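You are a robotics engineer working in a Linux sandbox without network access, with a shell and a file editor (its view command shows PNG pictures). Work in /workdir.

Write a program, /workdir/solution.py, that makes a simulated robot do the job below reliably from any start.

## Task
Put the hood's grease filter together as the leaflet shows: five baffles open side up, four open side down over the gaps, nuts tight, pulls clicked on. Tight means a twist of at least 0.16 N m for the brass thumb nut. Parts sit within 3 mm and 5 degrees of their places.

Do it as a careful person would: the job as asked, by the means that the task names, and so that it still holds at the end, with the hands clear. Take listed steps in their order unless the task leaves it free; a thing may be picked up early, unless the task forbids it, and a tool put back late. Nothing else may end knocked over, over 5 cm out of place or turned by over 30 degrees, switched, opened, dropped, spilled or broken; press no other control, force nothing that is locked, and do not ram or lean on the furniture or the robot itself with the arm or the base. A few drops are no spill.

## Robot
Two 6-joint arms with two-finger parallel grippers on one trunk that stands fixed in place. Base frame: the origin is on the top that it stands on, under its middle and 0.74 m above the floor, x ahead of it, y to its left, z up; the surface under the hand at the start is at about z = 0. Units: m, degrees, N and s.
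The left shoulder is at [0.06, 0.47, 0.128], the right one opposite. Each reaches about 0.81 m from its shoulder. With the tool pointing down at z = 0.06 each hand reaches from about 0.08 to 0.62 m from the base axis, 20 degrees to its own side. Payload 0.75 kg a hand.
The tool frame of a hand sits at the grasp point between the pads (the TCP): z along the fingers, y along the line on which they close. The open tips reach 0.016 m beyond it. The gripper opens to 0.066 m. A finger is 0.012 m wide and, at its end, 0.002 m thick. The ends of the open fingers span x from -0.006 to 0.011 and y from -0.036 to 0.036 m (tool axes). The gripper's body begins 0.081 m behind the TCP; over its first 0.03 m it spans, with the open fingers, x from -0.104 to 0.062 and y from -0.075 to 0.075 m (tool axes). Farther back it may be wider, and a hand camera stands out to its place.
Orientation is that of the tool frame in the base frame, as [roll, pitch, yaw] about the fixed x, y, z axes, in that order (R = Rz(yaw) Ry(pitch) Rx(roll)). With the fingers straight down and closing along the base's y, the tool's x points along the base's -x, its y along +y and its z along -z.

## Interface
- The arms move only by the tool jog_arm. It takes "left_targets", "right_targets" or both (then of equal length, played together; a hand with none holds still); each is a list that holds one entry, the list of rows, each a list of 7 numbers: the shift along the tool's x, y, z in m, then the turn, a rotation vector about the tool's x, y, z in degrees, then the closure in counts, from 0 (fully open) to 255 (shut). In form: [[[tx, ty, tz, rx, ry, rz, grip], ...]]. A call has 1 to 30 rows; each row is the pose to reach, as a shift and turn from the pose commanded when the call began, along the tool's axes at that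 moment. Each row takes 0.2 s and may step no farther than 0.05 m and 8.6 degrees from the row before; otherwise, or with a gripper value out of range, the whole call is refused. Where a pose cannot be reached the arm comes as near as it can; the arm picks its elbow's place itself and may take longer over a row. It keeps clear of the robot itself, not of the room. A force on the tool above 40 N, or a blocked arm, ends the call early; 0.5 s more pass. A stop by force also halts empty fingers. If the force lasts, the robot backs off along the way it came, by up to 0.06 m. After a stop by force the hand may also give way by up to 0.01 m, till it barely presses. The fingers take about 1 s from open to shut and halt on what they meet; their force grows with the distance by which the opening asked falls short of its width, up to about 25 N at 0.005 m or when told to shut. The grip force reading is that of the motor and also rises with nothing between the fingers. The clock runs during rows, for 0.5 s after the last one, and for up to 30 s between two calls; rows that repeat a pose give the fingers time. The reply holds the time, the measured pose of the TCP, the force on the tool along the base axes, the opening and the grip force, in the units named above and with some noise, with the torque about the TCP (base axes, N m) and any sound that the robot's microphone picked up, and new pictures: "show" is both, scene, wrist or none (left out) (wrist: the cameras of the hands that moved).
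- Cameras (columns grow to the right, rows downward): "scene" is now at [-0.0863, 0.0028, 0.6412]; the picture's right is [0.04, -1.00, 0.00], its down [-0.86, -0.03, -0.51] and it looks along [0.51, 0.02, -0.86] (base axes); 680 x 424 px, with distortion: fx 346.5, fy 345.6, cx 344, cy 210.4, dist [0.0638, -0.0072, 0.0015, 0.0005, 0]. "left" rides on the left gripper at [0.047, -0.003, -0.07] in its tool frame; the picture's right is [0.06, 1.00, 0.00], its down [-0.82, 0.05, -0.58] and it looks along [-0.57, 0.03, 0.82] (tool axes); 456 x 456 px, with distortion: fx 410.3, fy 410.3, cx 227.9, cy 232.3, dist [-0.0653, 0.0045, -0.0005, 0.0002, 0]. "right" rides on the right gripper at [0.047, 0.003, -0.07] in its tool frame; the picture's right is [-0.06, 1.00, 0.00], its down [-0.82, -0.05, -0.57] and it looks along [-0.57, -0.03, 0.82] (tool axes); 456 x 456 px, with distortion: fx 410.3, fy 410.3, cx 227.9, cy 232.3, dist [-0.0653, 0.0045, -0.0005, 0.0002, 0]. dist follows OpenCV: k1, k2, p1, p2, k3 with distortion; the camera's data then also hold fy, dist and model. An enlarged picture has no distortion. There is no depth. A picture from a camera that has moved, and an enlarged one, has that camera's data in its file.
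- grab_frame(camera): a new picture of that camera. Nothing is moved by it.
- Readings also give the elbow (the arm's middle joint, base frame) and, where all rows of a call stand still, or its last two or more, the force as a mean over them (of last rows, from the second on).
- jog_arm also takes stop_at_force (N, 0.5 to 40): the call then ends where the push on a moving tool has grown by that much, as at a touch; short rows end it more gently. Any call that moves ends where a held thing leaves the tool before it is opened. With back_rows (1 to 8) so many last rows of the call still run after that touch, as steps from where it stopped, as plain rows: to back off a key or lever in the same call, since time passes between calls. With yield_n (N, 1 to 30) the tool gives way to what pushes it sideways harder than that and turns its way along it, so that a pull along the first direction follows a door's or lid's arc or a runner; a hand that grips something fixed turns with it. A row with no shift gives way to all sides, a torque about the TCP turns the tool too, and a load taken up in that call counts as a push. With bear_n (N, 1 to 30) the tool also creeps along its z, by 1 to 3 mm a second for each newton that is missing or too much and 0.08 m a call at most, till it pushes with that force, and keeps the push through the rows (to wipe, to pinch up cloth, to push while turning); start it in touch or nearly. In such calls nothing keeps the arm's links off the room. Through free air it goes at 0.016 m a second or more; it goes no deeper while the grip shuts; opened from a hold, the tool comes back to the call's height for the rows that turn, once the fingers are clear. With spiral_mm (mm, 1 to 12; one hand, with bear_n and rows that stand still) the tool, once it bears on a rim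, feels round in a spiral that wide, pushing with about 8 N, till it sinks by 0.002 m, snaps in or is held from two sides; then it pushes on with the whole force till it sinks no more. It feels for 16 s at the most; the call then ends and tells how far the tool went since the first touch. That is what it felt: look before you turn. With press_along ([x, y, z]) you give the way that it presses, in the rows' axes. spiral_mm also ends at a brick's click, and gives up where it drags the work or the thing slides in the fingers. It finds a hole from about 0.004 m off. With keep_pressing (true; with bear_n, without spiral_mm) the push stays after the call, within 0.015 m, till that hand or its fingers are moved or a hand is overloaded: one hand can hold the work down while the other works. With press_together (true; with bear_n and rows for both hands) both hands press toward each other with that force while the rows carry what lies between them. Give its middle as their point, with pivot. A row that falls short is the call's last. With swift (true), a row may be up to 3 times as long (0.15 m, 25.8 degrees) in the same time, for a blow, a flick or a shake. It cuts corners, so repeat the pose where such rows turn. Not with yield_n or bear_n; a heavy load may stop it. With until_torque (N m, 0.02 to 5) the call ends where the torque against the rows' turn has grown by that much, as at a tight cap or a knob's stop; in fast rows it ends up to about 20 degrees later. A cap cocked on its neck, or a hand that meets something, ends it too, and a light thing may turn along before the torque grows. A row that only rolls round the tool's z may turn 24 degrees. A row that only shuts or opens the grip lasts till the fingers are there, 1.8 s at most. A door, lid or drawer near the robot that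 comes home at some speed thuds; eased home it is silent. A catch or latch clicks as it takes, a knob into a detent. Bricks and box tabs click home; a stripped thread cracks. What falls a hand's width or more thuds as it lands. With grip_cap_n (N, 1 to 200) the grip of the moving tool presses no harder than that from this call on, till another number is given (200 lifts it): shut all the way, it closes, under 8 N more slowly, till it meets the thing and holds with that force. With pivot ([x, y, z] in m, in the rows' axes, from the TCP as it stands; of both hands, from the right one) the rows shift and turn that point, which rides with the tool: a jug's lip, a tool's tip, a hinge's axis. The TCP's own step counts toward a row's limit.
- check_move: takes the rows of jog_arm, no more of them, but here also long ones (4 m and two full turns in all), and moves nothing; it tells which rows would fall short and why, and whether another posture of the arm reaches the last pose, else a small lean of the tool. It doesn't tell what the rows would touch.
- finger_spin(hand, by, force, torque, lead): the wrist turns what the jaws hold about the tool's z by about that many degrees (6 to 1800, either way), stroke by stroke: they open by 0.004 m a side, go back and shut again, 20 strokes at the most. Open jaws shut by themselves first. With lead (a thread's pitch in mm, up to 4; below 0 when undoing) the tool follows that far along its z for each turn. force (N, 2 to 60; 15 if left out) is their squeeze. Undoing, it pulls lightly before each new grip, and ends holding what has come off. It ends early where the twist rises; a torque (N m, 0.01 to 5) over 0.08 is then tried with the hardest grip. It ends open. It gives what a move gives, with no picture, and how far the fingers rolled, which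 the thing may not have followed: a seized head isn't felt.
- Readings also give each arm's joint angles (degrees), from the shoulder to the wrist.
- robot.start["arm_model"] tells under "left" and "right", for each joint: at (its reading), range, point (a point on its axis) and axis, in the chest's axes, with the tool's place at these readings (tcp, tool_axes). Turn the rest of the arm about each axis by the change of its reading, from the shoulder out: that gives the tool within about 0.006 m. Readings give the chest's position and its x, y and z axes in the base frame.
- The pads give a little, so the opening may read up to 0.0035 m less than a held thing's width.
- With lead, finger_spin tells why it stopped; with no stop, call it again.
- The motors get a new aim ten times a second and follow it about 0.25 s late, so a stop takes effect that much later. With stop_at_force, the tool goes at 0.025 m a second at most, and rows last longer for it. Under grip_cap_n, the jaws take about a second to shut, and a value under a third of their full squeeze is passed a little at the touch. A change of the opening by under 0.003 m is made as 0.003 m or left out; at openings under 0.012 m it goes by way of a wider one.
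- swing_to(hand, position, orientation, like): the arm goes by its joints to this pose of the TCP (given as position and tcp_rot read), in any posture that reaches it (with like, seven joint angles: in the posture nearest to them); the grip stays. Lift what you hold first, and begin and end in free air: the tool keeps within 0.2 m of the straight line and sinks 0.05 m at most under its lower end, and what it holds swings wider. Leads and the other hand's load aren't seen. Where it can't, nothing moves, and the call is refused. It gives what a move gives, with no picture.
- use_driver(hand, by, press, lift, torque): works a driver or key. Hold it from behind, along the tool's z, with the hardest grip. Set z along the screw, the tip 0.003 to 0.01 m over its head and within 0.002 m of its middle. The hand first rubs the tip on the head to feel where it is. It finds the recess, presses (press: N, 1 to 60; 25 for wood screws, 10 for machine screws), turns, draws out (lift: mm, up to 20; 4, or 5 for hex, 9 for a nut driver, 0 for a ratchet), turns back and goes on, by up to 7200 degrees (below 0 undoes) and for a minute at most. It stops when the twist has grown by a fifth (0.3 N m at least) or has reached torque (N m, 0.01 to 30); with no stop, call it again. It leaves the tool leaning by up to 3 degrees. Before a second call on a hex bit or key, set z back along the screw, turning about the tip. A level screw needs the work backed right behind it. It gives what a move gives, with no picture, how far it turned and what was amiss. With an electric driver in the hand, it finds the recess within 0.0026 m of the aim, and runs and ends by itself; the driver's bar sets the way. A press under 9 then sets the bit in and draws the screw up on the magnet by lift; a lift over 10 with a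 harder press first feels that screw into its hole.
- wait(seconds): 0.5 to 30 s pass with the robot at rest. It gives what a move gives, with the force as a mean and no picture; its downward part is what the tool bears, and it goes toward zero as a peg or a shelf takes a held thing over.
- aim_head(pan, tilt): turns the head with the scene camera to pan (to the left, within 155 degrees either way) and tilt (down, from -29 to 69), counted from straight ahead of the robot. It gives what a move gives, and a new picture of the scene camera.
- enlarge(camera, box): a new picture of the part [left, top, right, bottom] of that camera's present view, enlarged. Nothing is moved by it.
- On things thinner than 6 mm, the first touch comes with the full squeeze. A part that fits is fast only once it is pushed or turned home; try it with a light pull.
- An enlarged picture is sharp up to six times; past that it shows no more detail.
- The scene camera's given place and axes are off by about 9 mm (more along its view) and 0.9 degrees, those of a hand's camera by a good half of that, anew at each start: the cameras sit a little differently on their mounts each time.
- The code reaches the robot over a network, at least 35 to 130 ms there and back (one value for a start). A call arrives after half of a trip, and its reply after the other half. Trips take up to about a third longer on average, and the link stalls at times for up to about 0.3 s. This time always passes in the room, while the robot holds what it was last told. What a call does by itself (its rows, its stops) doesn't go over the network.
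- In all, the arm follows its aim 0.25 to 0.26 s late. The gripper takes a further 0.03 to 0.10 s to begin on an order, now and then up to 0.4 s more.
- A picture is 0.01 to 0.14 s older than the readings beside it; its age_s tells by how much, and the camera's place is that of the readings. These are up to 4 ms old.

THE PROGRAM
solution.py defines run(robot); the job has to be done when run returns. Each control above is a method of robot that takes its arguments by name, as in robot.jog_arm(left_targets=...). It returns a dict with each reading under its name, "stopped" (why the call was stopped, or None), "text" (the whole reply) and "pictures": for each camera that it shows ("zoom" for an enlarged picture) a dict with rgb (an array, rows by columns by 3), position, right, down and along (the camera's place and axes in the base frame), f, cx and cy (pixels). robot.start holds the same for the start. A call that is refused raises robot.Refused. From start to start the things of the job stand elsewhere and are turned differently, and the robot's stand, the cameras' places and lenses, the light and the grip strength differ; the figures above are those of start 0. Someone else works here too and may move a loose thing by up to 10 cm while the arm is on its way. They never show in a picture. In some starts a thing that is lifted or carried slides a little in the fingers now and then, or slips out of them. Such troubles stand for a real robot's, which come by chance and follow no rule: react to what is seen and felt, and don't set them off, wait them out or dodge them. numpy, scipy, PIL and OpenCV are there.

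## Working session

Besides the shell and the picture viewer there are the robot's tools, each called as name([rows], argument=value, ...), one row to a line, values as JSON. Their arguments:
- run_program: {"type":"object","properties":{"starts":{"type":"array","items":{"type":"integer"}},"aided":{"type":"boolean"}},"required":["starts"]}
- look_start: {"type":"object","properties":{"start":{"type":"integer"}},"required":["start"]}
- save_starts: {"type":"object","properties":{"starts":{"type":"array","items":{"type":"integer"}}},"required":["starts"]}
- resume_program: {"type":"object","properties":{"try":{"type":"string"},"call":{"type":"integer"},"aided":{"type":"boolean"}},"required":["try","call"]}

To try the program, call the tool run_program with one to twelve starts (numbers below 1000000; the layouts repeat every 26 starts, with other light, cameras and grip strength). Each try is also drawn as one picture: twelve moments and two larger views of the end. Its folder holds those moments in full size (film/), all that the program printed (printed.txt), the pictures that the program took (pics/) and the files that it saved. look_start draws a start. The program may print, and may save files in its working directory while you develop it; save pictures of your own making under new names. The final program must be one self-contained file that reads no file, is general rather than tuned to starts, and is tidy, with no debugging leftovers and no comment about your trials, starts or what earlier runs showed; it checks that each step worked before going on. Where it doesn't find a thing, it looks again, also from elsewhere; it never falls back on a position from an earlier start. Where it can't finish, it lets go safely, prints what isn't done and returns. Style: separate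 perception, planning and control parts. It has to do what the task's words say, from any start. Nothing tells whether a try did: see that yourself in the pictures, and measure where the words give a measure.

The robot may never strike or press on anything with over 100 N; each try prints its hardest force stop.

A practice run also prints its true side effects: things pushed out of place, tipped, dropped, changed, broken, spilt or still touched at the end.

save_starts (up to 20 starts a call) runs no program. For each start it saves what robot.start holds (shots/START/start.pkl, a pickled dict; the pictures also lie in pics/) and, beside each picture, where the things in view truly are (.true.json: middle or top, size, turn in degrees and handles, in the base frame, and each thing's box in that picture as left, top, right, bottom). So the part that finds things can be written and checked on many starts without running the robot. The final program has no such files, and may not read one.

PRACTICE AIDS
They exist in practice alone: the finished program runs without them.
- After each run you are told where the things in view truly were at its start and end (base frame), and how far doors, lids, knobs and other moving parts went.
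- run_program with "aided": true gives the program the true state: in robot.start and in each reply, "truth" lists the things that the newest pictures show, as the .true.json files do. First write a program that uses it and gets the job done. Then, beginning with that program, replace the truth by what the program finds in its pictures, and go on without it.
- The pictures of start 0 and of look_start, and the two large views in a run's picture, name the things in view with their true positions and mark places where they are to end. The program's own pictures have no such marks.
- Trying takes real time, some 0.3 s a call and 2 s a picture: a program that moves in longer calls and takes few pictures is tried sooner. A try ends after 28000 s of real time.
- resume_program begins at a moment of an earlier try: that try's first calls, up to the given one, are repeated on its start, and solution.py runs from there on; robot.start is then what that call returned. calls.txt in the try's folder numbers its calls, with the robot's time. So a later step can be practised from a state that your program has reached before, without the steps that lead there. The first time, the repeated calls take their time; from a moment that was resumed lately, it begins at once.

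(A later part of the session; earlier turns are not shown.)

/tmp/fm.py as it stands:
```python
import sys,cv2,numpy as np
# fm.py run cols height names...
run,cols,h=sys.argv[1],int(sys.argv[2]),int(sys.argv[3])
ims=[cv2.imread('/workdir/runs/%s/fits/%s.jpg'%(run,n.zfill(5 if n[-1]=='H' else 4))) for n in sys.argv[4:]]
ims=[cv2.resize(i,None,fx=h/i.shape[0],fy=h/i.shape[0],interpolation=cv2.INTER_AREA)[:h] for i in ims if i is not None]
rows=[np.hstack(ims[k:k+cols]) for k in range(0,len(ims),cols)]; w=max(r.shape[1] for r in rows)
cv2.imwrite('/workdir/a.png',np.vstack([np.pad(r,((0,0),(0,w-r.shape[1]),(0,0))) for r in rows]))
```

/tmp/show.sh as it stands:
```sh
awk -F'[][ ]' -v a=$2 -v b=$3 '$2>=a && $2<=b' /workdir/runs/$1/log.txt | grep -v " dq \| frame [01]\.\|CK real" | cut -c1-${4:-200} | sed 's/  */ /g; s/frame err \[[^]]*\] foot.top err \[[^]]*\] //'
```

View /workdir/a.png

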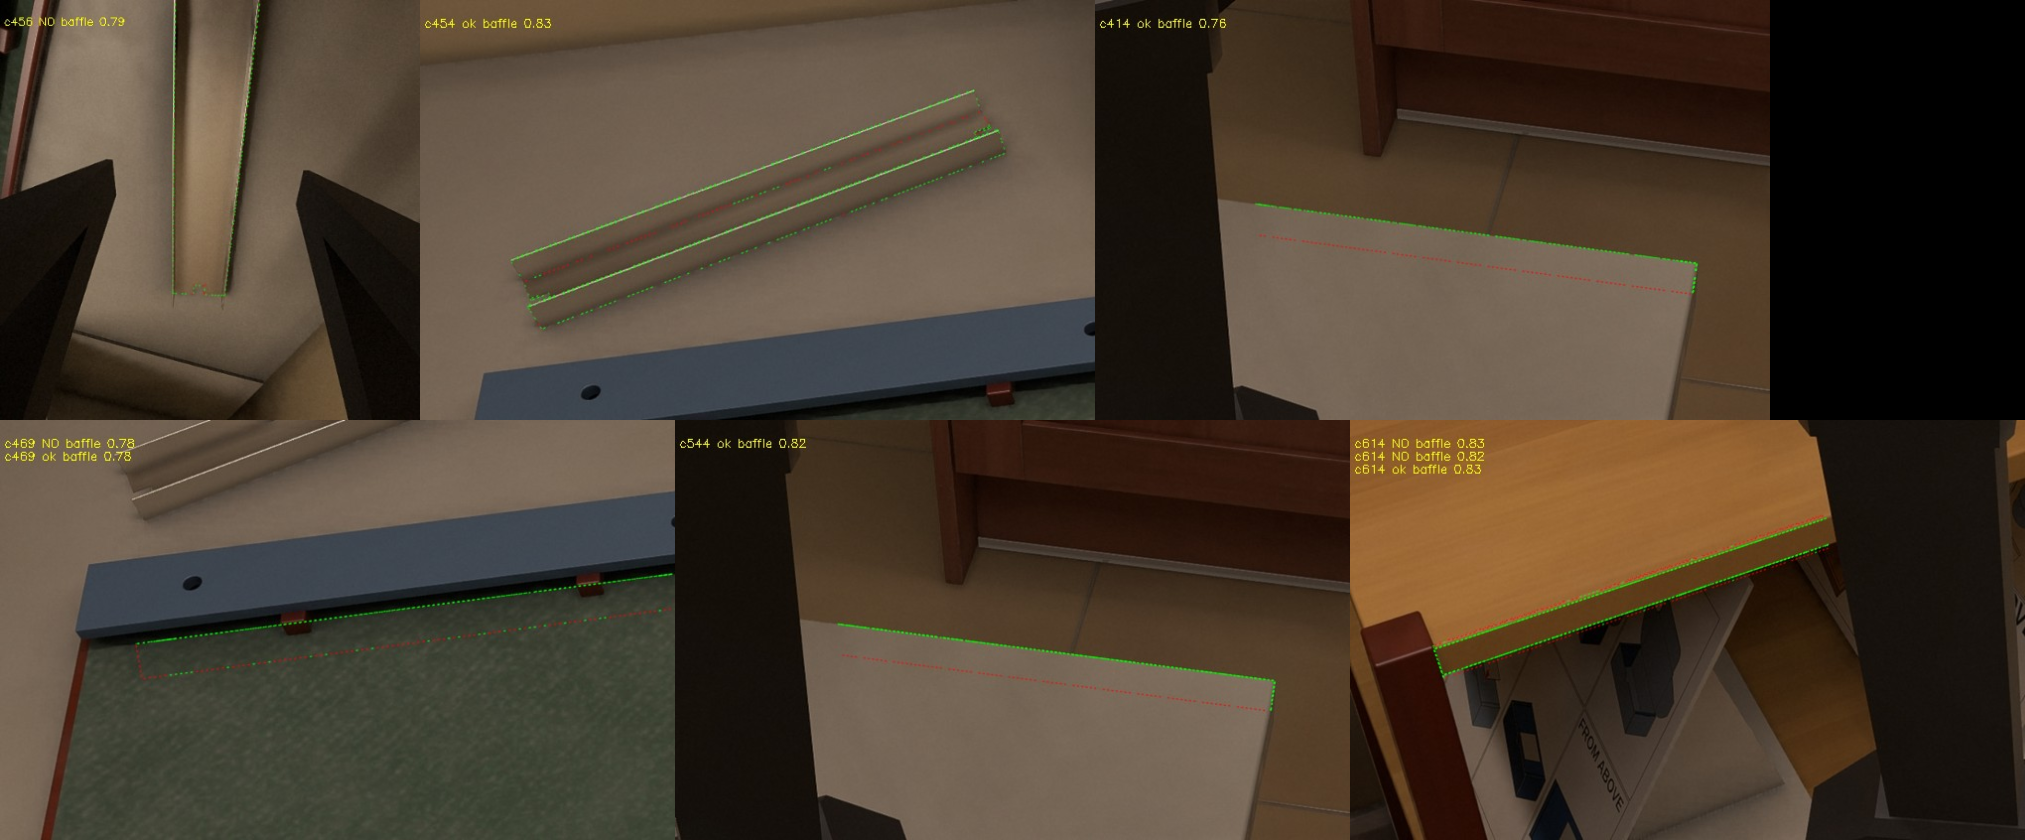

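```bash
cd /workdir; python3 - <<'EOF'
import json
for c,ts in map(json.loads,open('/workdir/runs/040_start231/truth.jsonl')):
    if 331<c<339: print(c,[t for t in ts if 'baffle' in t[0] and t[3] not in (0,180)])
EOF
grep -A1 "try baffle (2[5-9][0-9] -1[3-9][0-9]\|try baffle (3[0-2][0-9] -1[3-9][0-9]" runs/040_start231/log.txt | awk -F'[][ ]' '$2>=331' | cut -c1-230 | head -24; sh /tmp/show.sh 040_start231 331 340 200 | grep cands | head -3; ls runs/040_start231/fits | sed -n '/^033/p'
```

```text
336 [['filter baffle', [279.0, -148.0, 23.0], -90.0, 63]]
338 [['filter baffle', [279.0, -148.0, 23.0], -90.0, 63]]
[360 519s]   try baffle (263 -132 49.0 yaw 2.0 tilt 4.2)
[360 519s]     NO H baffle 0.44/p0.49 ext 63 u 2.6 [ 2.1 -4.5 -3.2 -7.3  7.6 -0.4] of 0.44/-1 0.43/-1 0.40/-2 0.40/-2 0.26/-11 0.33/-10 0.37/-4 0.36/-5 0.31/-10 (#0)
[395 580s]   try baffle (262 -131 49.0 yaw 2.0 tilt 4.2)
[395 580s]     NO H baffle 0.46/p0.50 ext 74 u 2.4 [ -0.3 -13.9   9.6   3.5  -3.6   1.3] of 0.17/-15 0.46/2 0.34/-5 0.46/1 0.46/2 0.34/-9 0.36/-7 0.45/-0 0.35/-7 0.31/-8 (#4)
[477 782s]   try baffle (262 -130 49.0 yaw 2.0 tilt 4.2)
[477 782s]     NO H baffle 0.47/p0.48 ext 72 u 1.9 [  8.2   5.8  -0.4 -10.9  -1.9  -0.4] of 0.43/-1 0.33/-4 0.47/4 0.47/4 0.39/-7 0.41/-4 0.37/-7 0.36/-6 0.42/-3 0.47/1 0.30/-9 (#2)
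[629 1179s]   try baffle (262 -132 49.0 yaw 2.0 tilt 4.2)
[629 1179s]     NO H baffle 0.46/p0.56 ext 70 u 2.0 [  7.4   4.7  -1.1 -11.2  -2.6  -0.2] of 0.22/-7 0.46/3 0.47/3 0.37/-5 0.45/0 0.37/-7 0.31/-11 0.35/-8 0.27/-10 (#1)
[690 1357s]   try baffle (262 -130 49.0 yaw 2.0 tilt 4.2)
[690 1357s]     NO H baffle 0.59/p0.74 ext 63 u 3.0 [  3.6   6.9   4.1 -11.2  -8.    0.1] of 0.35/-6 0.59/7 0.58/6 0.40/-3 0.41/-2 0.40/-3 0.35/-6 0.40/-4 0.49/2 0.32/-6 (#1)
[690 1357s]   try baffle (290 -149 16.0 yaw 1.1 tilt 0.0)
[690 1357s]     NO H baffle 0.76/p0.91 ext 60 u 0.8 [-6.1 -0.5  1.9  0.3 -0.4 -0.4] of 0.61/6 0.33/-3 0.60/7 0.61/9 0.42/1 0.23/-6 0.76/22 0.48/4 0.51/8 0.37/-8 0.25/-12 (#6)
[690 1357s]   try baffle (286 -149 16.0 yaw 0.9 tilt 0.0)
[690 1357s]     NO H baffle 0.55/p0.81 ext 76 u 1.0 [-1.6 -2.1  1.4  2.4 -0.7 -1.6] of 0.54/4 0.30/-6 0.47/-0 0.51/3 0.36/-8 0.42/-5 0.55/12 0.41/1 0.31/-5 0.38/-4 0.37/-4 (#6)
[691 1357s]   try baffle (262 -130 49.0 yaw 2.0 tilt 4.2)
[691 1357s]     NO H baffle 0.56/p0.59 ext 61 u 3.0 [  3.   -7.2  -3.1 -11.    8.1  -0.3] of 0.56/5 0.53/3 0.55/4 0.47/-1 0.46/1 0.44/-0 0.38/-5 0.30/-10 0.39/-5 0.46/-0 0.33/-6 (#0)
[691 1357s]   try baffle (290 -150 16.0 yaw 0.9 tilt 0.0)
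[691 1357s]     NO H baffle 0.78/p0.88 ext 58 u 0.8 [-6.2  0.1  2.   0.5 -0.5 -0.2] of 0.45/-2 0.72/5 0.61/7 0.63/10 0.30/-9 0.78/23 0.59/8 0.53/8 0.38/-8 0.29/-11 (#5)
[691 1357s]   try baffle (286 -149 16.0 yaw 1.0 tilt 0.0)
[691 1357s]     ok H baffle 0.78/p0.88 ext 58 u 0.8 [-6.2  0.1  2.   0.5 -0.5 -0.2] of 0.47/2 0.27/-7 0.52/2 0.54/5 0.35/-9 0.78/20 0.55/7 0.52/7 0.37/-3 0.29/-9 (#10)
[338 519s] cands baffle 0.45(324 30 0) 0.44(337 31 2) 0.43(337 85 0) 0.43(297 -114 2) 0.43(324 -12 2) 0.42(204 -29 -88) 0.42(325 -53 0) 0.42(339 -12 0) 0.42(322 78 0)
0336H.jpg
0339H.jpg
```

```bash
cd /workdir; ls runs/040_start231/pics | sed -n '/^3[3-6]/p' | grep png | tr '\n' ' '; sh /tmp/show.sh 040_start231 331 400 130 | grep "try\|cands" | cut -c1-170 | head -50; python3 /tmp/fm.py 040_start231 2 560 336H 360H 691H 690H
```

```text
334_left.png 336_left.png 340_left.png 342_left.png 344_left.png 345_zoom.png 347_left.png 349_left.png 353_left.png 354_zoom.png 358_right.png 360_right.png 369_zoom.png [338 519s] cands baffle 0.45(324 30 0) 0.44(337 31 2) 0.43(337 85 0) 0.43(297 -114 2) 0.43(324 -12 2) 0.42(204 -29 -88) 0.42(325
[339 519s] try baffle (310 28 33.0 yaw 0.0 tilt 1.2)
[340 519s] try baffle (322 81 35.0 yaw 0.0 tilt 0.0)
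[341 519s] try baffle (290 -113 24.0 yaw 2.0 tilt 8.9)
[342 519s] try baffle (310 -13 33.0 yaw 2.0 tilt 1.2)
[343 519s] try baffle (193 -29 35.0 yaw -88.0 tilt 0.0)
[344 519s] try baffle (314 -52 30.0 yaw 0.0 tilt 2.9)
[345 519s] try baffle (436 -259 29.0 yaw 90.0 tilt 0.3)
[346 519s] try baffle (295 -80 25.0 yaw 2.0 tilt 7.2)
[347 519s] try baffle (326 -113 23.0 yaw 0.0 tilt 6.5)
[348 519s] try baffle (192 42 35.0 yaw 90.0 tilt 0.0)
[349 519s] try baffle (439 16 35.0 yaw 90.0 tilt 0.0)
[350 519s] try baffle (436 -332 29.0 yaw 90.0 tilt 0.3)
[350 519s] try baffle (420 -336 20.0 yaw 90.7 tilt 2.7)
[351 519s] try baffle (287 75 33.0 yaw 0.0 tilt 1.3)
[352 519s] try baffle (328 117 24.0 yaw 2.0 tilt 6.2)
[352 519s] cands baffle 0.50(424 -251 90) 0.49(424 -342 90) 0.47(336 105 0) 0.46(328 148 0) 0.46(337 54 2) 0.45(325 -44 0) 0.45(
[353 519s] try baffle (407 -243 25.0 yaw 90.0 tilt 0.0)
[354 519s] try baffle (407 -331 25.0 yaw 90.0 tilt 0.0)
[354 519s] try baffle (422 -338 31.0 yaw 89.6 tilt 0.3)
[354 519s] try baffle (422 -338 31.0 yaw 89.5 tilt 0.3)
[355 519s] try baffle (310 97 42.0 yaw 0.0 tilt 1.2)
[356 519s] try baffle (302 137 44.0 yaw 0.0 tilt 0.0)
[357 519s] try baffle (311 49 42.0 yaw 2.0 tilt 1.4)
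[358 519s] try baffle (306 -43 33.0 yaw 0.0 tilt 6.8)
[359 519s] try baffle (317 6 33.0 yaw 2.0 tilt 0.7)
[360 519s] try baffle (263 -132 49.0 yaw 2.0 tilt 4.2)
[371 555s] cands baffle 0.75(445 309 90) 0.70(445 387 90) 0.63(445 337 90) 0.63(445 360 90) 0.62(367 175 0) 0.62(295 135 2) 0.62
[371 555s] cands baffle 0.75(445 309 90) 0.71(445 387 90) 0.63(445 339 90) 0.63(445 361 90) 0.54(447 264 90) 0.49(301 682 0) 0.4
[371 555s] cands baffle 0.63(334 81 2) 0.61(336 -14 2) 0.61(325 33 2) 0.60(333 -135 2) 0.59(301 -84 2) 0.58(330 -84 2) 0.56(297 
[371 555s] cands baffle 0.71(445 390 90) 0.66(445 310 90) 0.63(334 81 2) 0.60(334 33 2) 0.60(333 -14 2) 0.59(445 351 90) 0.59(44
[371 555s] cands baffle 0.39(337 31 2) 0.38(337 79 2) 0.38(205 -29 -88) 0.38(324 33 2) 0.37(325 79 2) 0.37(330 -53 0) 0.37(324 -
[371 555s] cands baffle 0.46(297 -114 2) 0.45(339 -51 0) 0.45(450 -266 90) 0.45(337 30 0) 0.44(451 -342 90) 0.43(339 -12 0) 0.43
[371 555s] cands baffle 0.52(-21 -674 0) 0.47(-18 -711 0) 0.46(-20 -699 2) 0.45(451 -341 90) 0.45(-14 -752 0) 0.40(1 -675 0) 0.3
[371 555s] cands baffle 0.50(450 -267 90) 0.50(451 -342 90) 0.43(451 -293 90) 0.43(451 -317 90) 0.39(451 -596 0) 0.36(238 -596 0
[372 555s] try baffle (431 303 29.0 yaw 90.0 tilt 0.3)
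[372 555s] try baffle (418 311 20.0 yaw 90.8 tilt 0.3)
[372 555s] try baffle (418 311 21.0 yaw 91.1 tilt 2.9)
[374 572s] try baffle (430 379 30.0 yaw 90.0 tilt 0.4)
[375 572s] try baffle (319 80 35.0 yaw 2.0 tilt 0.0)
[376 572s] try baffle (365 175 16.0 yaw 0.0 tilt 5.1)
[377 572s] try baffle (281 133 35.0 yaw 2.0 tilt 0.0)
[378 572s] try baffle (321 -12 33.0 yaw 2.0 tilt 1.2)
[379 572s] try baffle (311 33 33.0 yaw 2.0 tilt 1.2)
[381 580s] try baffle (311 -126 44.0 yaw 2.0 tilt 4.8)
[382 580s] try baffle (288 118 26.0 yaw 0.0 tilt 7.4)
[383 580s] try baffle (293 -82 25.0 yaw 2.0 tilt 7.2)
[384 580s] try baffle (439 9 35.0 yaw 90.0 tilt 0.0)
[385 580s] try baffle (319 118 30.0 yaw 2.0 tilt 2.8)
[386 580s] try baffle (439 -38 35.0 yaw 90.0 tilt 0.0)
```

View /workdir/a.png

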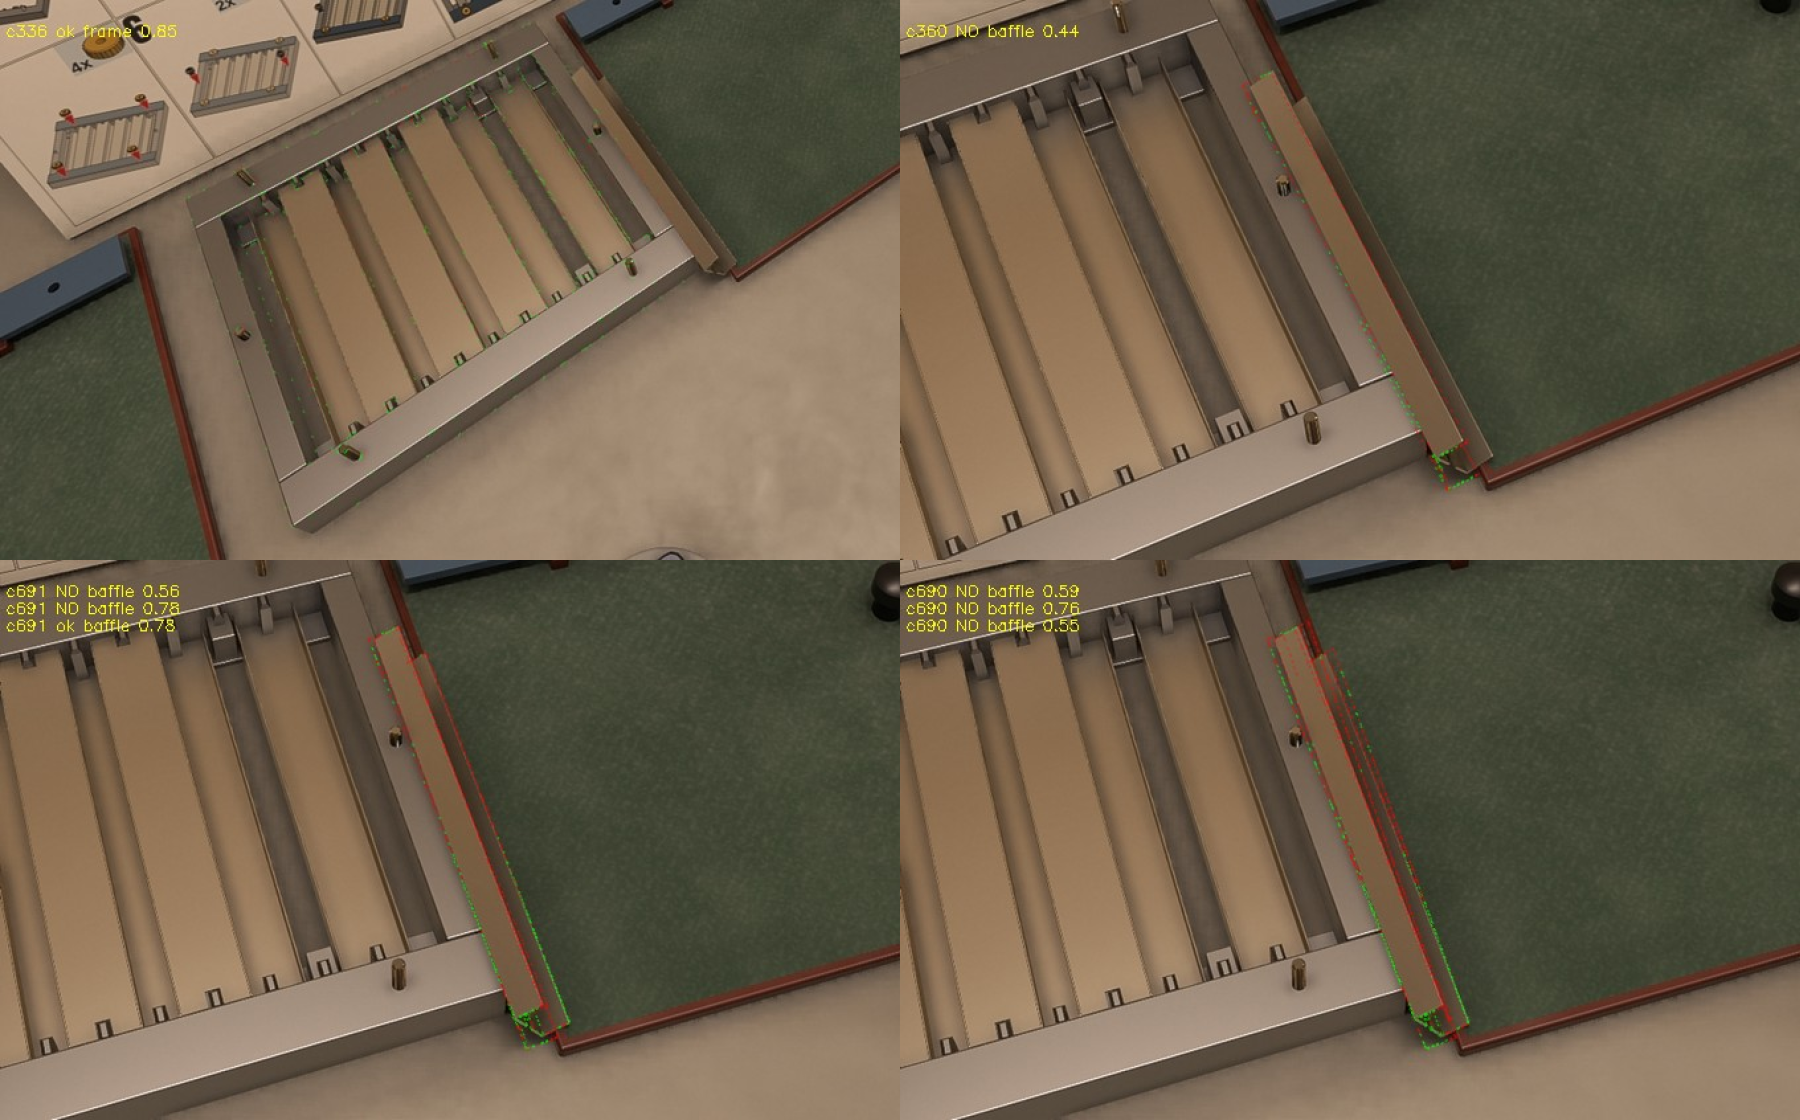

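```bash
cd /workdir; wc -l src/*; cat src/f_finder.py
```

```text
   231 src/a_geometry.py
   230 src/b_models.py
   263 src/c_fit.py
   185 src/d_belief.py
   251 src/e_eyes.py
   328 src/f_finder.py
   340 src/g_planner.py
   146 src/h_arm.py
   482 src/i_skills.py
   208 src/j_job.py
  2664 total
# ======================================================================================
# Perception: searching for things
# ======================================================================================

class Overhead:
    """A picture redrawn as a map of a level plane, with x along its columns and y along its rows."""

    CELL, COARSE = 1.5 * MM, 8
    XS, YS = np.arange(-0.08, 0.76, CELL), np.arange(-0.78, 0.78, CELL)

    def __init__(self, view, height):
        self.view, self.eye, self.height = view, view.camera.pose()[:3, 3], height
        _, seen = self._project(self.XS[::self.COARSE], self.YS[::self.COARSE])
        x, y, columns, rows = self.COARSE * np.array(cv2.boundingRect(cv2.dilate(seen, None)))
        self.xs, self.ys = self.XS[x:x + columns + 1], self.YS[y:y + rows + 1]
        self.grid, self.seen = self._project(self.xs, self.ys)
        blur = max(0.3, 0.4 * self.CELL * view.focal[0] / (self.eye[2] - height))
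        self.log = cv2.remap(cv2.GaussianBlur(view.log, (0, 0), blur), self.grid, None, cv2.INTER_LINEAR,
                             borderMode=cv2.BORDER_REPLICATE)

    def _project(self, xs, ys):
        """The pixels at which a grid of points shows, and which of them lie in the picture."""
        to_camera, grid, seen = inv(self.view.camera.pose()), [], []
        for y in ys:
            local = carry(to_camera, np.c_[xs, np.tile((y, self.height), (len(xs), 1))])
            grid.append(self.view.project(local))
            seen.append(self.view.contains(grid[-1]) & (local[:, 2] > 0.05))
        return np.float32(grid), np.uint8(seen)

    def _inner(self, cells):
        square = np.ones((2 * cells + 1,) * 2, np.uint8)
        return cv2.erode(self.seen, square, borderType=cv2.BORDER_CONSTANT, borderValue=0)

    def _peaks(self, score, least):
        """The cells at which a score has its peaks, and their points."""
        rows, columns = np.nonzero((score > least) & (score == cv2.dilate(score, np.ones((13, 13)))))
        return zip(zip(rows, columns), np.c_[self.xs[columns], self.ys[rows], np.full(len(rows), self.height)])

    def spots(self, tint, least):
        """(score, point, yaw) of the nut-sized spots in which a tint stands out from all around."""
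        value = tint(self.log)
        around = cv2.GaussianBlur(value, (0, 0), 1.5)
        ring = np.sort([np.roll(around, (round(15 * math.cos(a)), round(15 * math.sin(a))), (0, 1))
                        for a in np.arange(8) * math.pi / 4], axis=0)
        score = (cv2.GaussianBlur(value, (0, 0), 3.5) - ring[-2]) * self._inner(15)
        return [(score[cell], point, 0.0) for cell, point in self._peaks(score, least)]

    def rectangles(self, outlines, least, free):
        """(score, point, yaw) of the places where edges form rectangles of these sizes about one middle.

        Edges count less where the picture's mask isn't `free`.
        """
        weights = np.maximum(cv2.remap(free, self.grid, None, cv2.INTER_NEAREST), np.float32(0.55)) * self._inner(3)
        field = cv2.GaussianBlur(edge_field(self.log) * weights[..., None], (0, 0), 0.8)
        half, run, sides = math.ceil(norm(outlines[0]) / 2 / self.CELL), np.linspace(-0.5, 0.5, 400), []
        for length, width in outlines:
            end_share = max(0.3, width / (length + width))
            sides += [(np.c_[run * length, np.full(400, s * width / 2)], end_share - 1) for s in (1, -1)]
            sides += [(np.c_[np.full(400, s * length / 2), run * width], end_share) for s in (1, -1)]
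        best, yaws = np.zeros((2, *self.seen.shape), np.float32)
        for yaw in np.arange(-90, 90, 2) * DEG:
            kernel = np.zeros((2 * half + 1,) * 2, np.float32)
            for points, weight in sides:
                columns, rows = (points @ rot(Z * yaw)[:2, :2].T / self.CELL + half).round().astype(int).T
                np.add.at(kernel, (rows, columns), weight / 800 / len(outlines))
            along = field @ np.float32([math.cos(2 * yaw), math.sin(2 * yaw)])
            score = cv2.filter2D(along, -1, kernel, borderType=cv2.BORDER_CONSTANT)
            yaws[score > best] = yaw
            best = np.maximum(best, score)
        return [(best[cell], point, float(yaws[cell])) for cell, point in self._peaks(best, least)]

    def candidates(self, kind, free):
        if kind is NUTS:
            return self.spots(yellowness, 0.18)
        if kind is PULLS:
            return self.spots(blackness, 0.25)
        period = math.pi / 2 if kind is FRAMES else math.pi
        return [(score, point, wrap(yaw, period)) for score, point, yaw in self.rectangles(kind.outlines, 0.35, free)]


class Finder:
    """Finds missing things: it lists likely places in pictures and tries each way of lying on a closer one."""

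    TILES = [box((x - 0.2, x + 0.2), (y - 0.28, y + 0.28), (0,)) for y in (0.5, 0.17, -0.17, -0.5) for x in (0.2, 0.5)]
    CLEAR = 0.78

    def __init__(self, eyes):
        self.eyes, self.bench = eyes, eyes.bench
        self.refuted, self.lost = [], []

    def search(self, kinds, areas, least):
        """Searches these areas of the table with the head's camera."""
        if any(map(self.bench.missing, kinds)):
            maps = [Overhead(self.eyes.from_head(area, 0.0), 20 * MM) for area in areas]
            for kind in kinds:
                self._verify(kind, maps, least)

    def search_view(self, kinds, view, least):
        """Searches a picture of a hand's camera."""
        for kind in kinds:
            self._verify(kind, [Overhead(view, 20 * MM)], least, view)

    def find_leaflet(self):
        """The leaflet stands behind the frame. If it doesn't show, that place is kept clear of all the same."""
        leaflet, (x, y, _) = self.bench.leaflet, self.bench.frame.pose()[:3, 3]
        leaflet.put(None, shift(x + 0.16, y), spread((12, 15, 0.5), (0.05, 1.5, 2)))
        self.eyes.see(self.eyes.from_head(carry(leaflet.pose(), LEAFLET.corners), 0.03), leaflet, 0.5)
        leaflet.found = True

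    def lose(self, thing):
        """Notes that a thing has to be found anew."""
        self.lost.append(thing)
        thing.found, thing.pinned, thing.sureness = False, False, 0.0
        thing.set_loose(thing.pose(), spread(0, 0))

    def refute(self, thing):
        """Notes that a thing isn't where it was believed to lie, which makes that place a less likely one."""
        self.refuted.append((thing.kind, thing.pose()[:3, 3]))
        self.lose(thing)

    def around(self, thing, reach):
        """The loose parts that come within reach of a thing's middle."""
        return [other for other in self.bench.found() if other.kind.mass and not other.parent
                and other.shape.distance(carry(inv(other.pose()), [thing.pose()[:3, 3]]))[0] < reach]

    def still_there(self, view, thing):
        """False, with the thing noted as lost, if it should show clearly in a picture and doesn't."""
        view = self.eyes.bare(view, thing)
        if self.eyes.see(view, thing, 0.44, spread((2, 2, 1), (1, 1, 1.5))):
            return True
        if self.eyes.fit(view, thing).extent < 25 or self._hidden(view.camera.pose()[:3, 3], thing.pose()[:3, 3]):
            return True
        self.refute(thing)
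        return False

    def in_seat(self, thing, seat):
        """Whether a part that has left the fingers near a seat lies in it after all."""
        before, place = thing.pose(), self.bench.frame.pose() @ seat.above(0)
        if norm((before - place)[:2, 3]) > 0.1:
            return False
        thing.set_loose(place, spread(0, 0))
        seen = self.confirm(self.eyes.from_head(carry(place, thing.shape.corners), 0.03), thing, 0.64)
        if seen and seat.admits(*thing.misfit(place)) and thing.pose()[2, 2] * place[2, 2] > 0.98:
            thing.put(self.bench.frame, seat.above(0), spread(0.5, 0.3))
            thing.found = True
            return True
        thing.set_loose(before, spread(2, 2))
        return False

    def confirm(self, view, thing, least):
        """Whether a closer picture shows a loose part as believed, and not the other way up."""
        place, relief = thing.pose(), self.bench.relief([thing])
        places = [place] + [place @ INVERTED] * (len(thing.kind.rests) > 1)
        fit, _ = self._best(self.eyes.bare(view, thing), thing, places, relief, 4)
        if fit.support >= least:
            self.eyes.learn(thing, fit)
        return fit.support >= least

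    def _verify(self, kind, maps, least, close_view=None):
        """Tries the likeliest places of these maps, and lists them anew as long as that finds things.

        A long part that doesn't show quite clearly is taken as found only if nothing better turns up.
        """
        tried, unclear, known, scales = [], [], None, [0.25 if kind.is_long else 1, 1, 1, 0.1, 0.1, 0.1]
        at_once = self.CLEAR + 0.02 if kind.is_long else least
        while self.bench.missing(kind) and known != self.bench.found():
            known, relief, missing = self.bench.found(), self.bench.relief(), self.bench.missing(kind)
            candidates = [(*candidate, overhead.eye) for overhead in maps
                          for candidate in overhead.candidates(kind, self.eyes.bare(overhead.view, missing[0]).free)]
            candidates.sort(key=lambda candidate: 2 * self._doubt(kind, candidate[1]) - candidate[0])
            budget = len(tried) + (12 if kind is BAFFLES else 6) + 2 * len(missing)
            for _, point, yaw, eye in candidates:
                if len(tried) == budget or not self.bench.missing(kind):
                    break
                place = self._lying(kind, UPRIGHT, yaw, eye, point, relief)
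                others = [other for other in self.bench.found() if not (kind.is_long and other in known)]
                if (any(norm(offset(inv(other) @ place) * scales) < 10 * MM for other in tried)
                        or self._hidden(eye, point) or self._among(others, kind, place, eye, point)):
                    continue
                tried.append(place)
                clarity = self._discover(close_view, kind, (yaw, eye, point), relief, at_once)
                if clarity >= at_once:
                    relief = self.bench.relief()
                elif clarity >= least:
                    unclear.append((clarity, (yaw, eye, point)))
        for _, sighting in sorted(unclear, key=lambda entry: -entry[0]):
            if self.bench.missing(kind):
                self._discover(close_view, kind, sighting, self.bench.relief(), least)

    def _discover(self, close_view, kind, sighting, relief, least):
        """How clearly a picture shows a missing thing where it was sighted. If clearly enough, it is taken as found.

        A part that nearly fits is tried again where that fit has put it, since it may rest otherwise there.
        """
        thing, (_, eye, point) = self.bench.missing(kind)[0], sighting
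        thing.kind, results = kind, []
        corners = carry(self._lying(kind, UPRIGHT, *sighting, relief), kind.shape.corners)
        view = self.eyes.bare(close_view or self.eyes.from_head(corners, 0.025), thing)
        for scatter_mm in (8, 5, 3) if kind.is_long else (5, 3) if kind.is_round else (8,):
            places = [self._lying(kind, rest, *sighting, relief) for rest in kind.rests]
            results.append(self._best(view, thing, places, relief, scatter_mm))
            fit, place = results[-1][0], view.camera.pose() @ results[-1][0].fitted
            if fit.support < 0.55 or self._clarity(kind, fit) > self.CLEAR:
                break
            sighting = heading(place), eye, self._mark(kind, place)
        fit, lead = max(results, key=lambda result: result[0].merit)
        place = view.camera.pose() @ fit.fitted
        clarity = self._clarity(kind, fit) - self._clash(kind, place, eye, point) - self._doubt(kind, place[:3, 3])
        if clarity >= least:
            self.eyes.learn(thing, fit)
            thing.found, thing.sureness = True, lead * (kind is BAFFLES)
        return clarity

    def _clash(self, kind, place, eye, point):
        """How much speaks against a thing at this pose: others are there, or a round one is off the spot sighted."""
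        if kind.is_round:
            strayed = norm(np.cross(self._mark(kind, place) - eye, unit(point - eye))) > 12 * MM
            return float(strayed or self._among(self.bench.found(), kind, place, eye, place[:3, 3]))
        others = [other for other in self.bench.found() if not kind.is_long or (other.kind.mass and not other.parent)]
        return min(0.25, 2 * self._overlap(others, kind, place))

    @staticmethod
    def _clarity(kind, fit):
        """How clearly a fit shows a thing. Any straight edge passes for a long part's side, so its ends count more."""
        if kind.is_long:
            far_fetched = 0.06 * max(0.0, norm(fit.unknowns) - 2.5) + 0.08 * (kind is EDGEWISE)
            return (fit.support + fit.pinned) / 2 - far_fetched
        if kind is PULLS:
            return fit.support + 0.5 * (fit.darkness() - 0.45)
        return fit.support + 0.2 * (kind is MATS)

    def _doubt(self, kind, point):
        """What speaks against a place at which such a thing was believed to lie before, and didn't."""
        return 0.07 * sum(other is kind and norm((point - place)[:2]) < 25 * MM for other, place in self.refuted)

    def _hidden(self, eye, point):
        solids = self.bench.fixtures[1:] + [(LEAFLET, self.bench.leaflet.pose())] * self.bench.leaflet.found
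        solids += [solid for hand in self.bench.hands.values() for solid in hand.solids(hand.joints)]
        outside = [(shape, inv(place)) for shape, place in solids if shape.distance(carry(inv(place), [eye]))[0] > 0.01]
        return any(shape.hides(carry(back, [eye])[0], carry(back, [point]))[0] for shape, back in outside)

    def _among(self, others, kind, place, eye, point):
        """Whether a candidate is one of these things."""
        if kind.is_round:
            ray = unit(point - eye)
            return any(norm(np.cross(other.pose()[:3, 3] - eye, ray)) < 13 * MM
                       for other in others if other.kind.is_round)
        return self._overlap(others, kind, place, 20 * MM) > (0.2 if kind.is_long else 0.4)

    @staticmethod
    def _overlap(others, kind, place, reach=0.0):
        """The largest share of a thing at this pose that lies within another, or at most `reach` above it."""
        points, shares = carry(place, kind.shape.skin(8 * MM) * [0.97, 0.9, 0.7]), [0.0]
        for other in others:
            local = carry(inv(other.pose()), points)
            if other.kind is FRAMES:
                shares.append((FRAME.distance(local) < reach / 4).mean())
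            elif other.kind is not MATS or kind is MATS:
                low, high = other.shape.corners.min(axis=0), other.shape.corners.max(axis=0)
                shares.append(((local > low - reach * Z) & (local < high + reach * Z)).all(axis=1).mean())
        return max(shares)

    @staticmethod
    def _ground(kind, place, relief):
        """The height and the slope at which a thing at this pose would balance, and whether other things bear it."""
        if not kind.mass:
            return 0.0, 0.0, False
        along = np.linspace(-1, 1, 40) * (5 * MM if kind.is_round else kind.ends[1, 0])
        heights = relief.under(place[:3, 3] + np.outer(along, rot(Z * heading(place))[:, 0]))
        halves = heights.reshape(2, -1).max(axis=1)
        uneven = bool(np.ptp(halves) > 2 * MM or halves.min() > 12 * MM)
        if kind.is_round:
            around = relief.under(place[:3, 3] + 13 * MM * np.array([spin[:3, 0] for spin in SPINS]))
            return float(halves.min()), 0.0, uneven or bool(around.max() > halves.min() + 2 * MM)
        slopes = (heights[20:] - heights[:20, None]) / (along[20:] - along[:20, None])
        levels = heights[:20, None] - slopes * along[:20, None]
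        return float(levels.max()), float(slopes.flat[levels.argmax()]), uneven

    @staticmethod
    def _mark(kind, place):
        """The point by which a thing at this pose shows on a map: a round part's bulk, or else its top's middle."""
        heights = carry(place, kind.shape.corners)[:, 2]
        if kind.is_round:
            return np.r_[place[:2, 3] + place[:2, 2] * 5 * MM * (kind is PULLS), heights.min() + 9 * MM]
        return np.r_[place[:2, 3], 28 * MM if kind is FRAMES else heights.max()]

    def _lying(self, kind, rest, yaw, eye, point, relief):
        """The pose of a thing that shows on the ray to a point and that lies in this way on what is under it."""
        lowest = kind.resting(rest, 0, 0, 0, yaw)
        mark = self._mark(kind, lowest)
        for level in np.arange(45, -1, -1) * MM:
            x, y, _ = eye + (point - eye) * (eye[2] - level - mark[2]) / (eye[2] - point[2]) - mark
            ground, slope, _ = self._ground(kind, flat(x, y, 0, yaw), relief)
            if level <= max(ground + 0.5 * MM, 15 * MM * (kind is BARS)):
                break
        pitch = -math.atan(slope) if level <= ground + MM else 0.0
        return flat(x, y, level + lowest[2, 3], yaw) @ turn(Y, pitch) @ rest

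    def _suppose(self, thing, place, relief, scatter_mm):
        """Sets a thing at a pose, with as much doubt about its height and tilt as what it lies on leaves."""
        kind = thing.kind
        level, _, uneven = self._ground(kind, place, relief)
        tilted = abs(place[2, 2]) < math.cos(8 * DEG)
        if kind.is_round:
            height, turns = (3, (10, 10, 18)) if tilted else (3, (9, 9, 0.1)) if uneven else (0.5, (1, 1, 0.1))
        elif tilted or kind is EDGEWISE:
            height, turns = 6, (7, 3.5, 2)
        elif uneven or (kind.mass and abs(carry(place, kind.shape.corners)[:, 2].min() - level) > 1.5 * MM):
            height, turns = 4, (3, 2.5, 2)
        else:
            height, turns = 0.4 if kind.mass else 0.05, (0.05, 0.05, 2)
        lengthwise = scatter_mm * (1.8 if kind.is_long else 1)
        thing.set_loose(place, spread((lengthwise, scatter_mm, 5 if kind is BARS else height), turns))

    def _best(self, view, thing, places, relief, scatter_mm):
        """Sets a thing at the best of some poses, of which the first is the likeliest; gives the fit and its lead."""
        fits, thing.pinned = [], False
        for place in places:
            self._suppose(thing, place, relief, scatter_mm)
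            fits.append(self.eyes.pin(view, thing, self.eyes.fit(view, thing)))
            clearest = max(self._clarity(thing.kind, fit) for fit in fits)
            if len(fits) == 2 and thing.kind.is_long and clearest > self.CLEAR:
                break
        head_start = np.clip(0.6 * thing.sureness, 1.8, 12)
        merits = np.array([fit.merit - head_start * min(k, 3) for k, fit in enumerate(fits)])
        best = int(merits.argmax())
        self._suppose(thing, places[best], relief, scatter_mm)
        return fits[best], merits[best] - np.delete(merits, best).max(initial=0)
```

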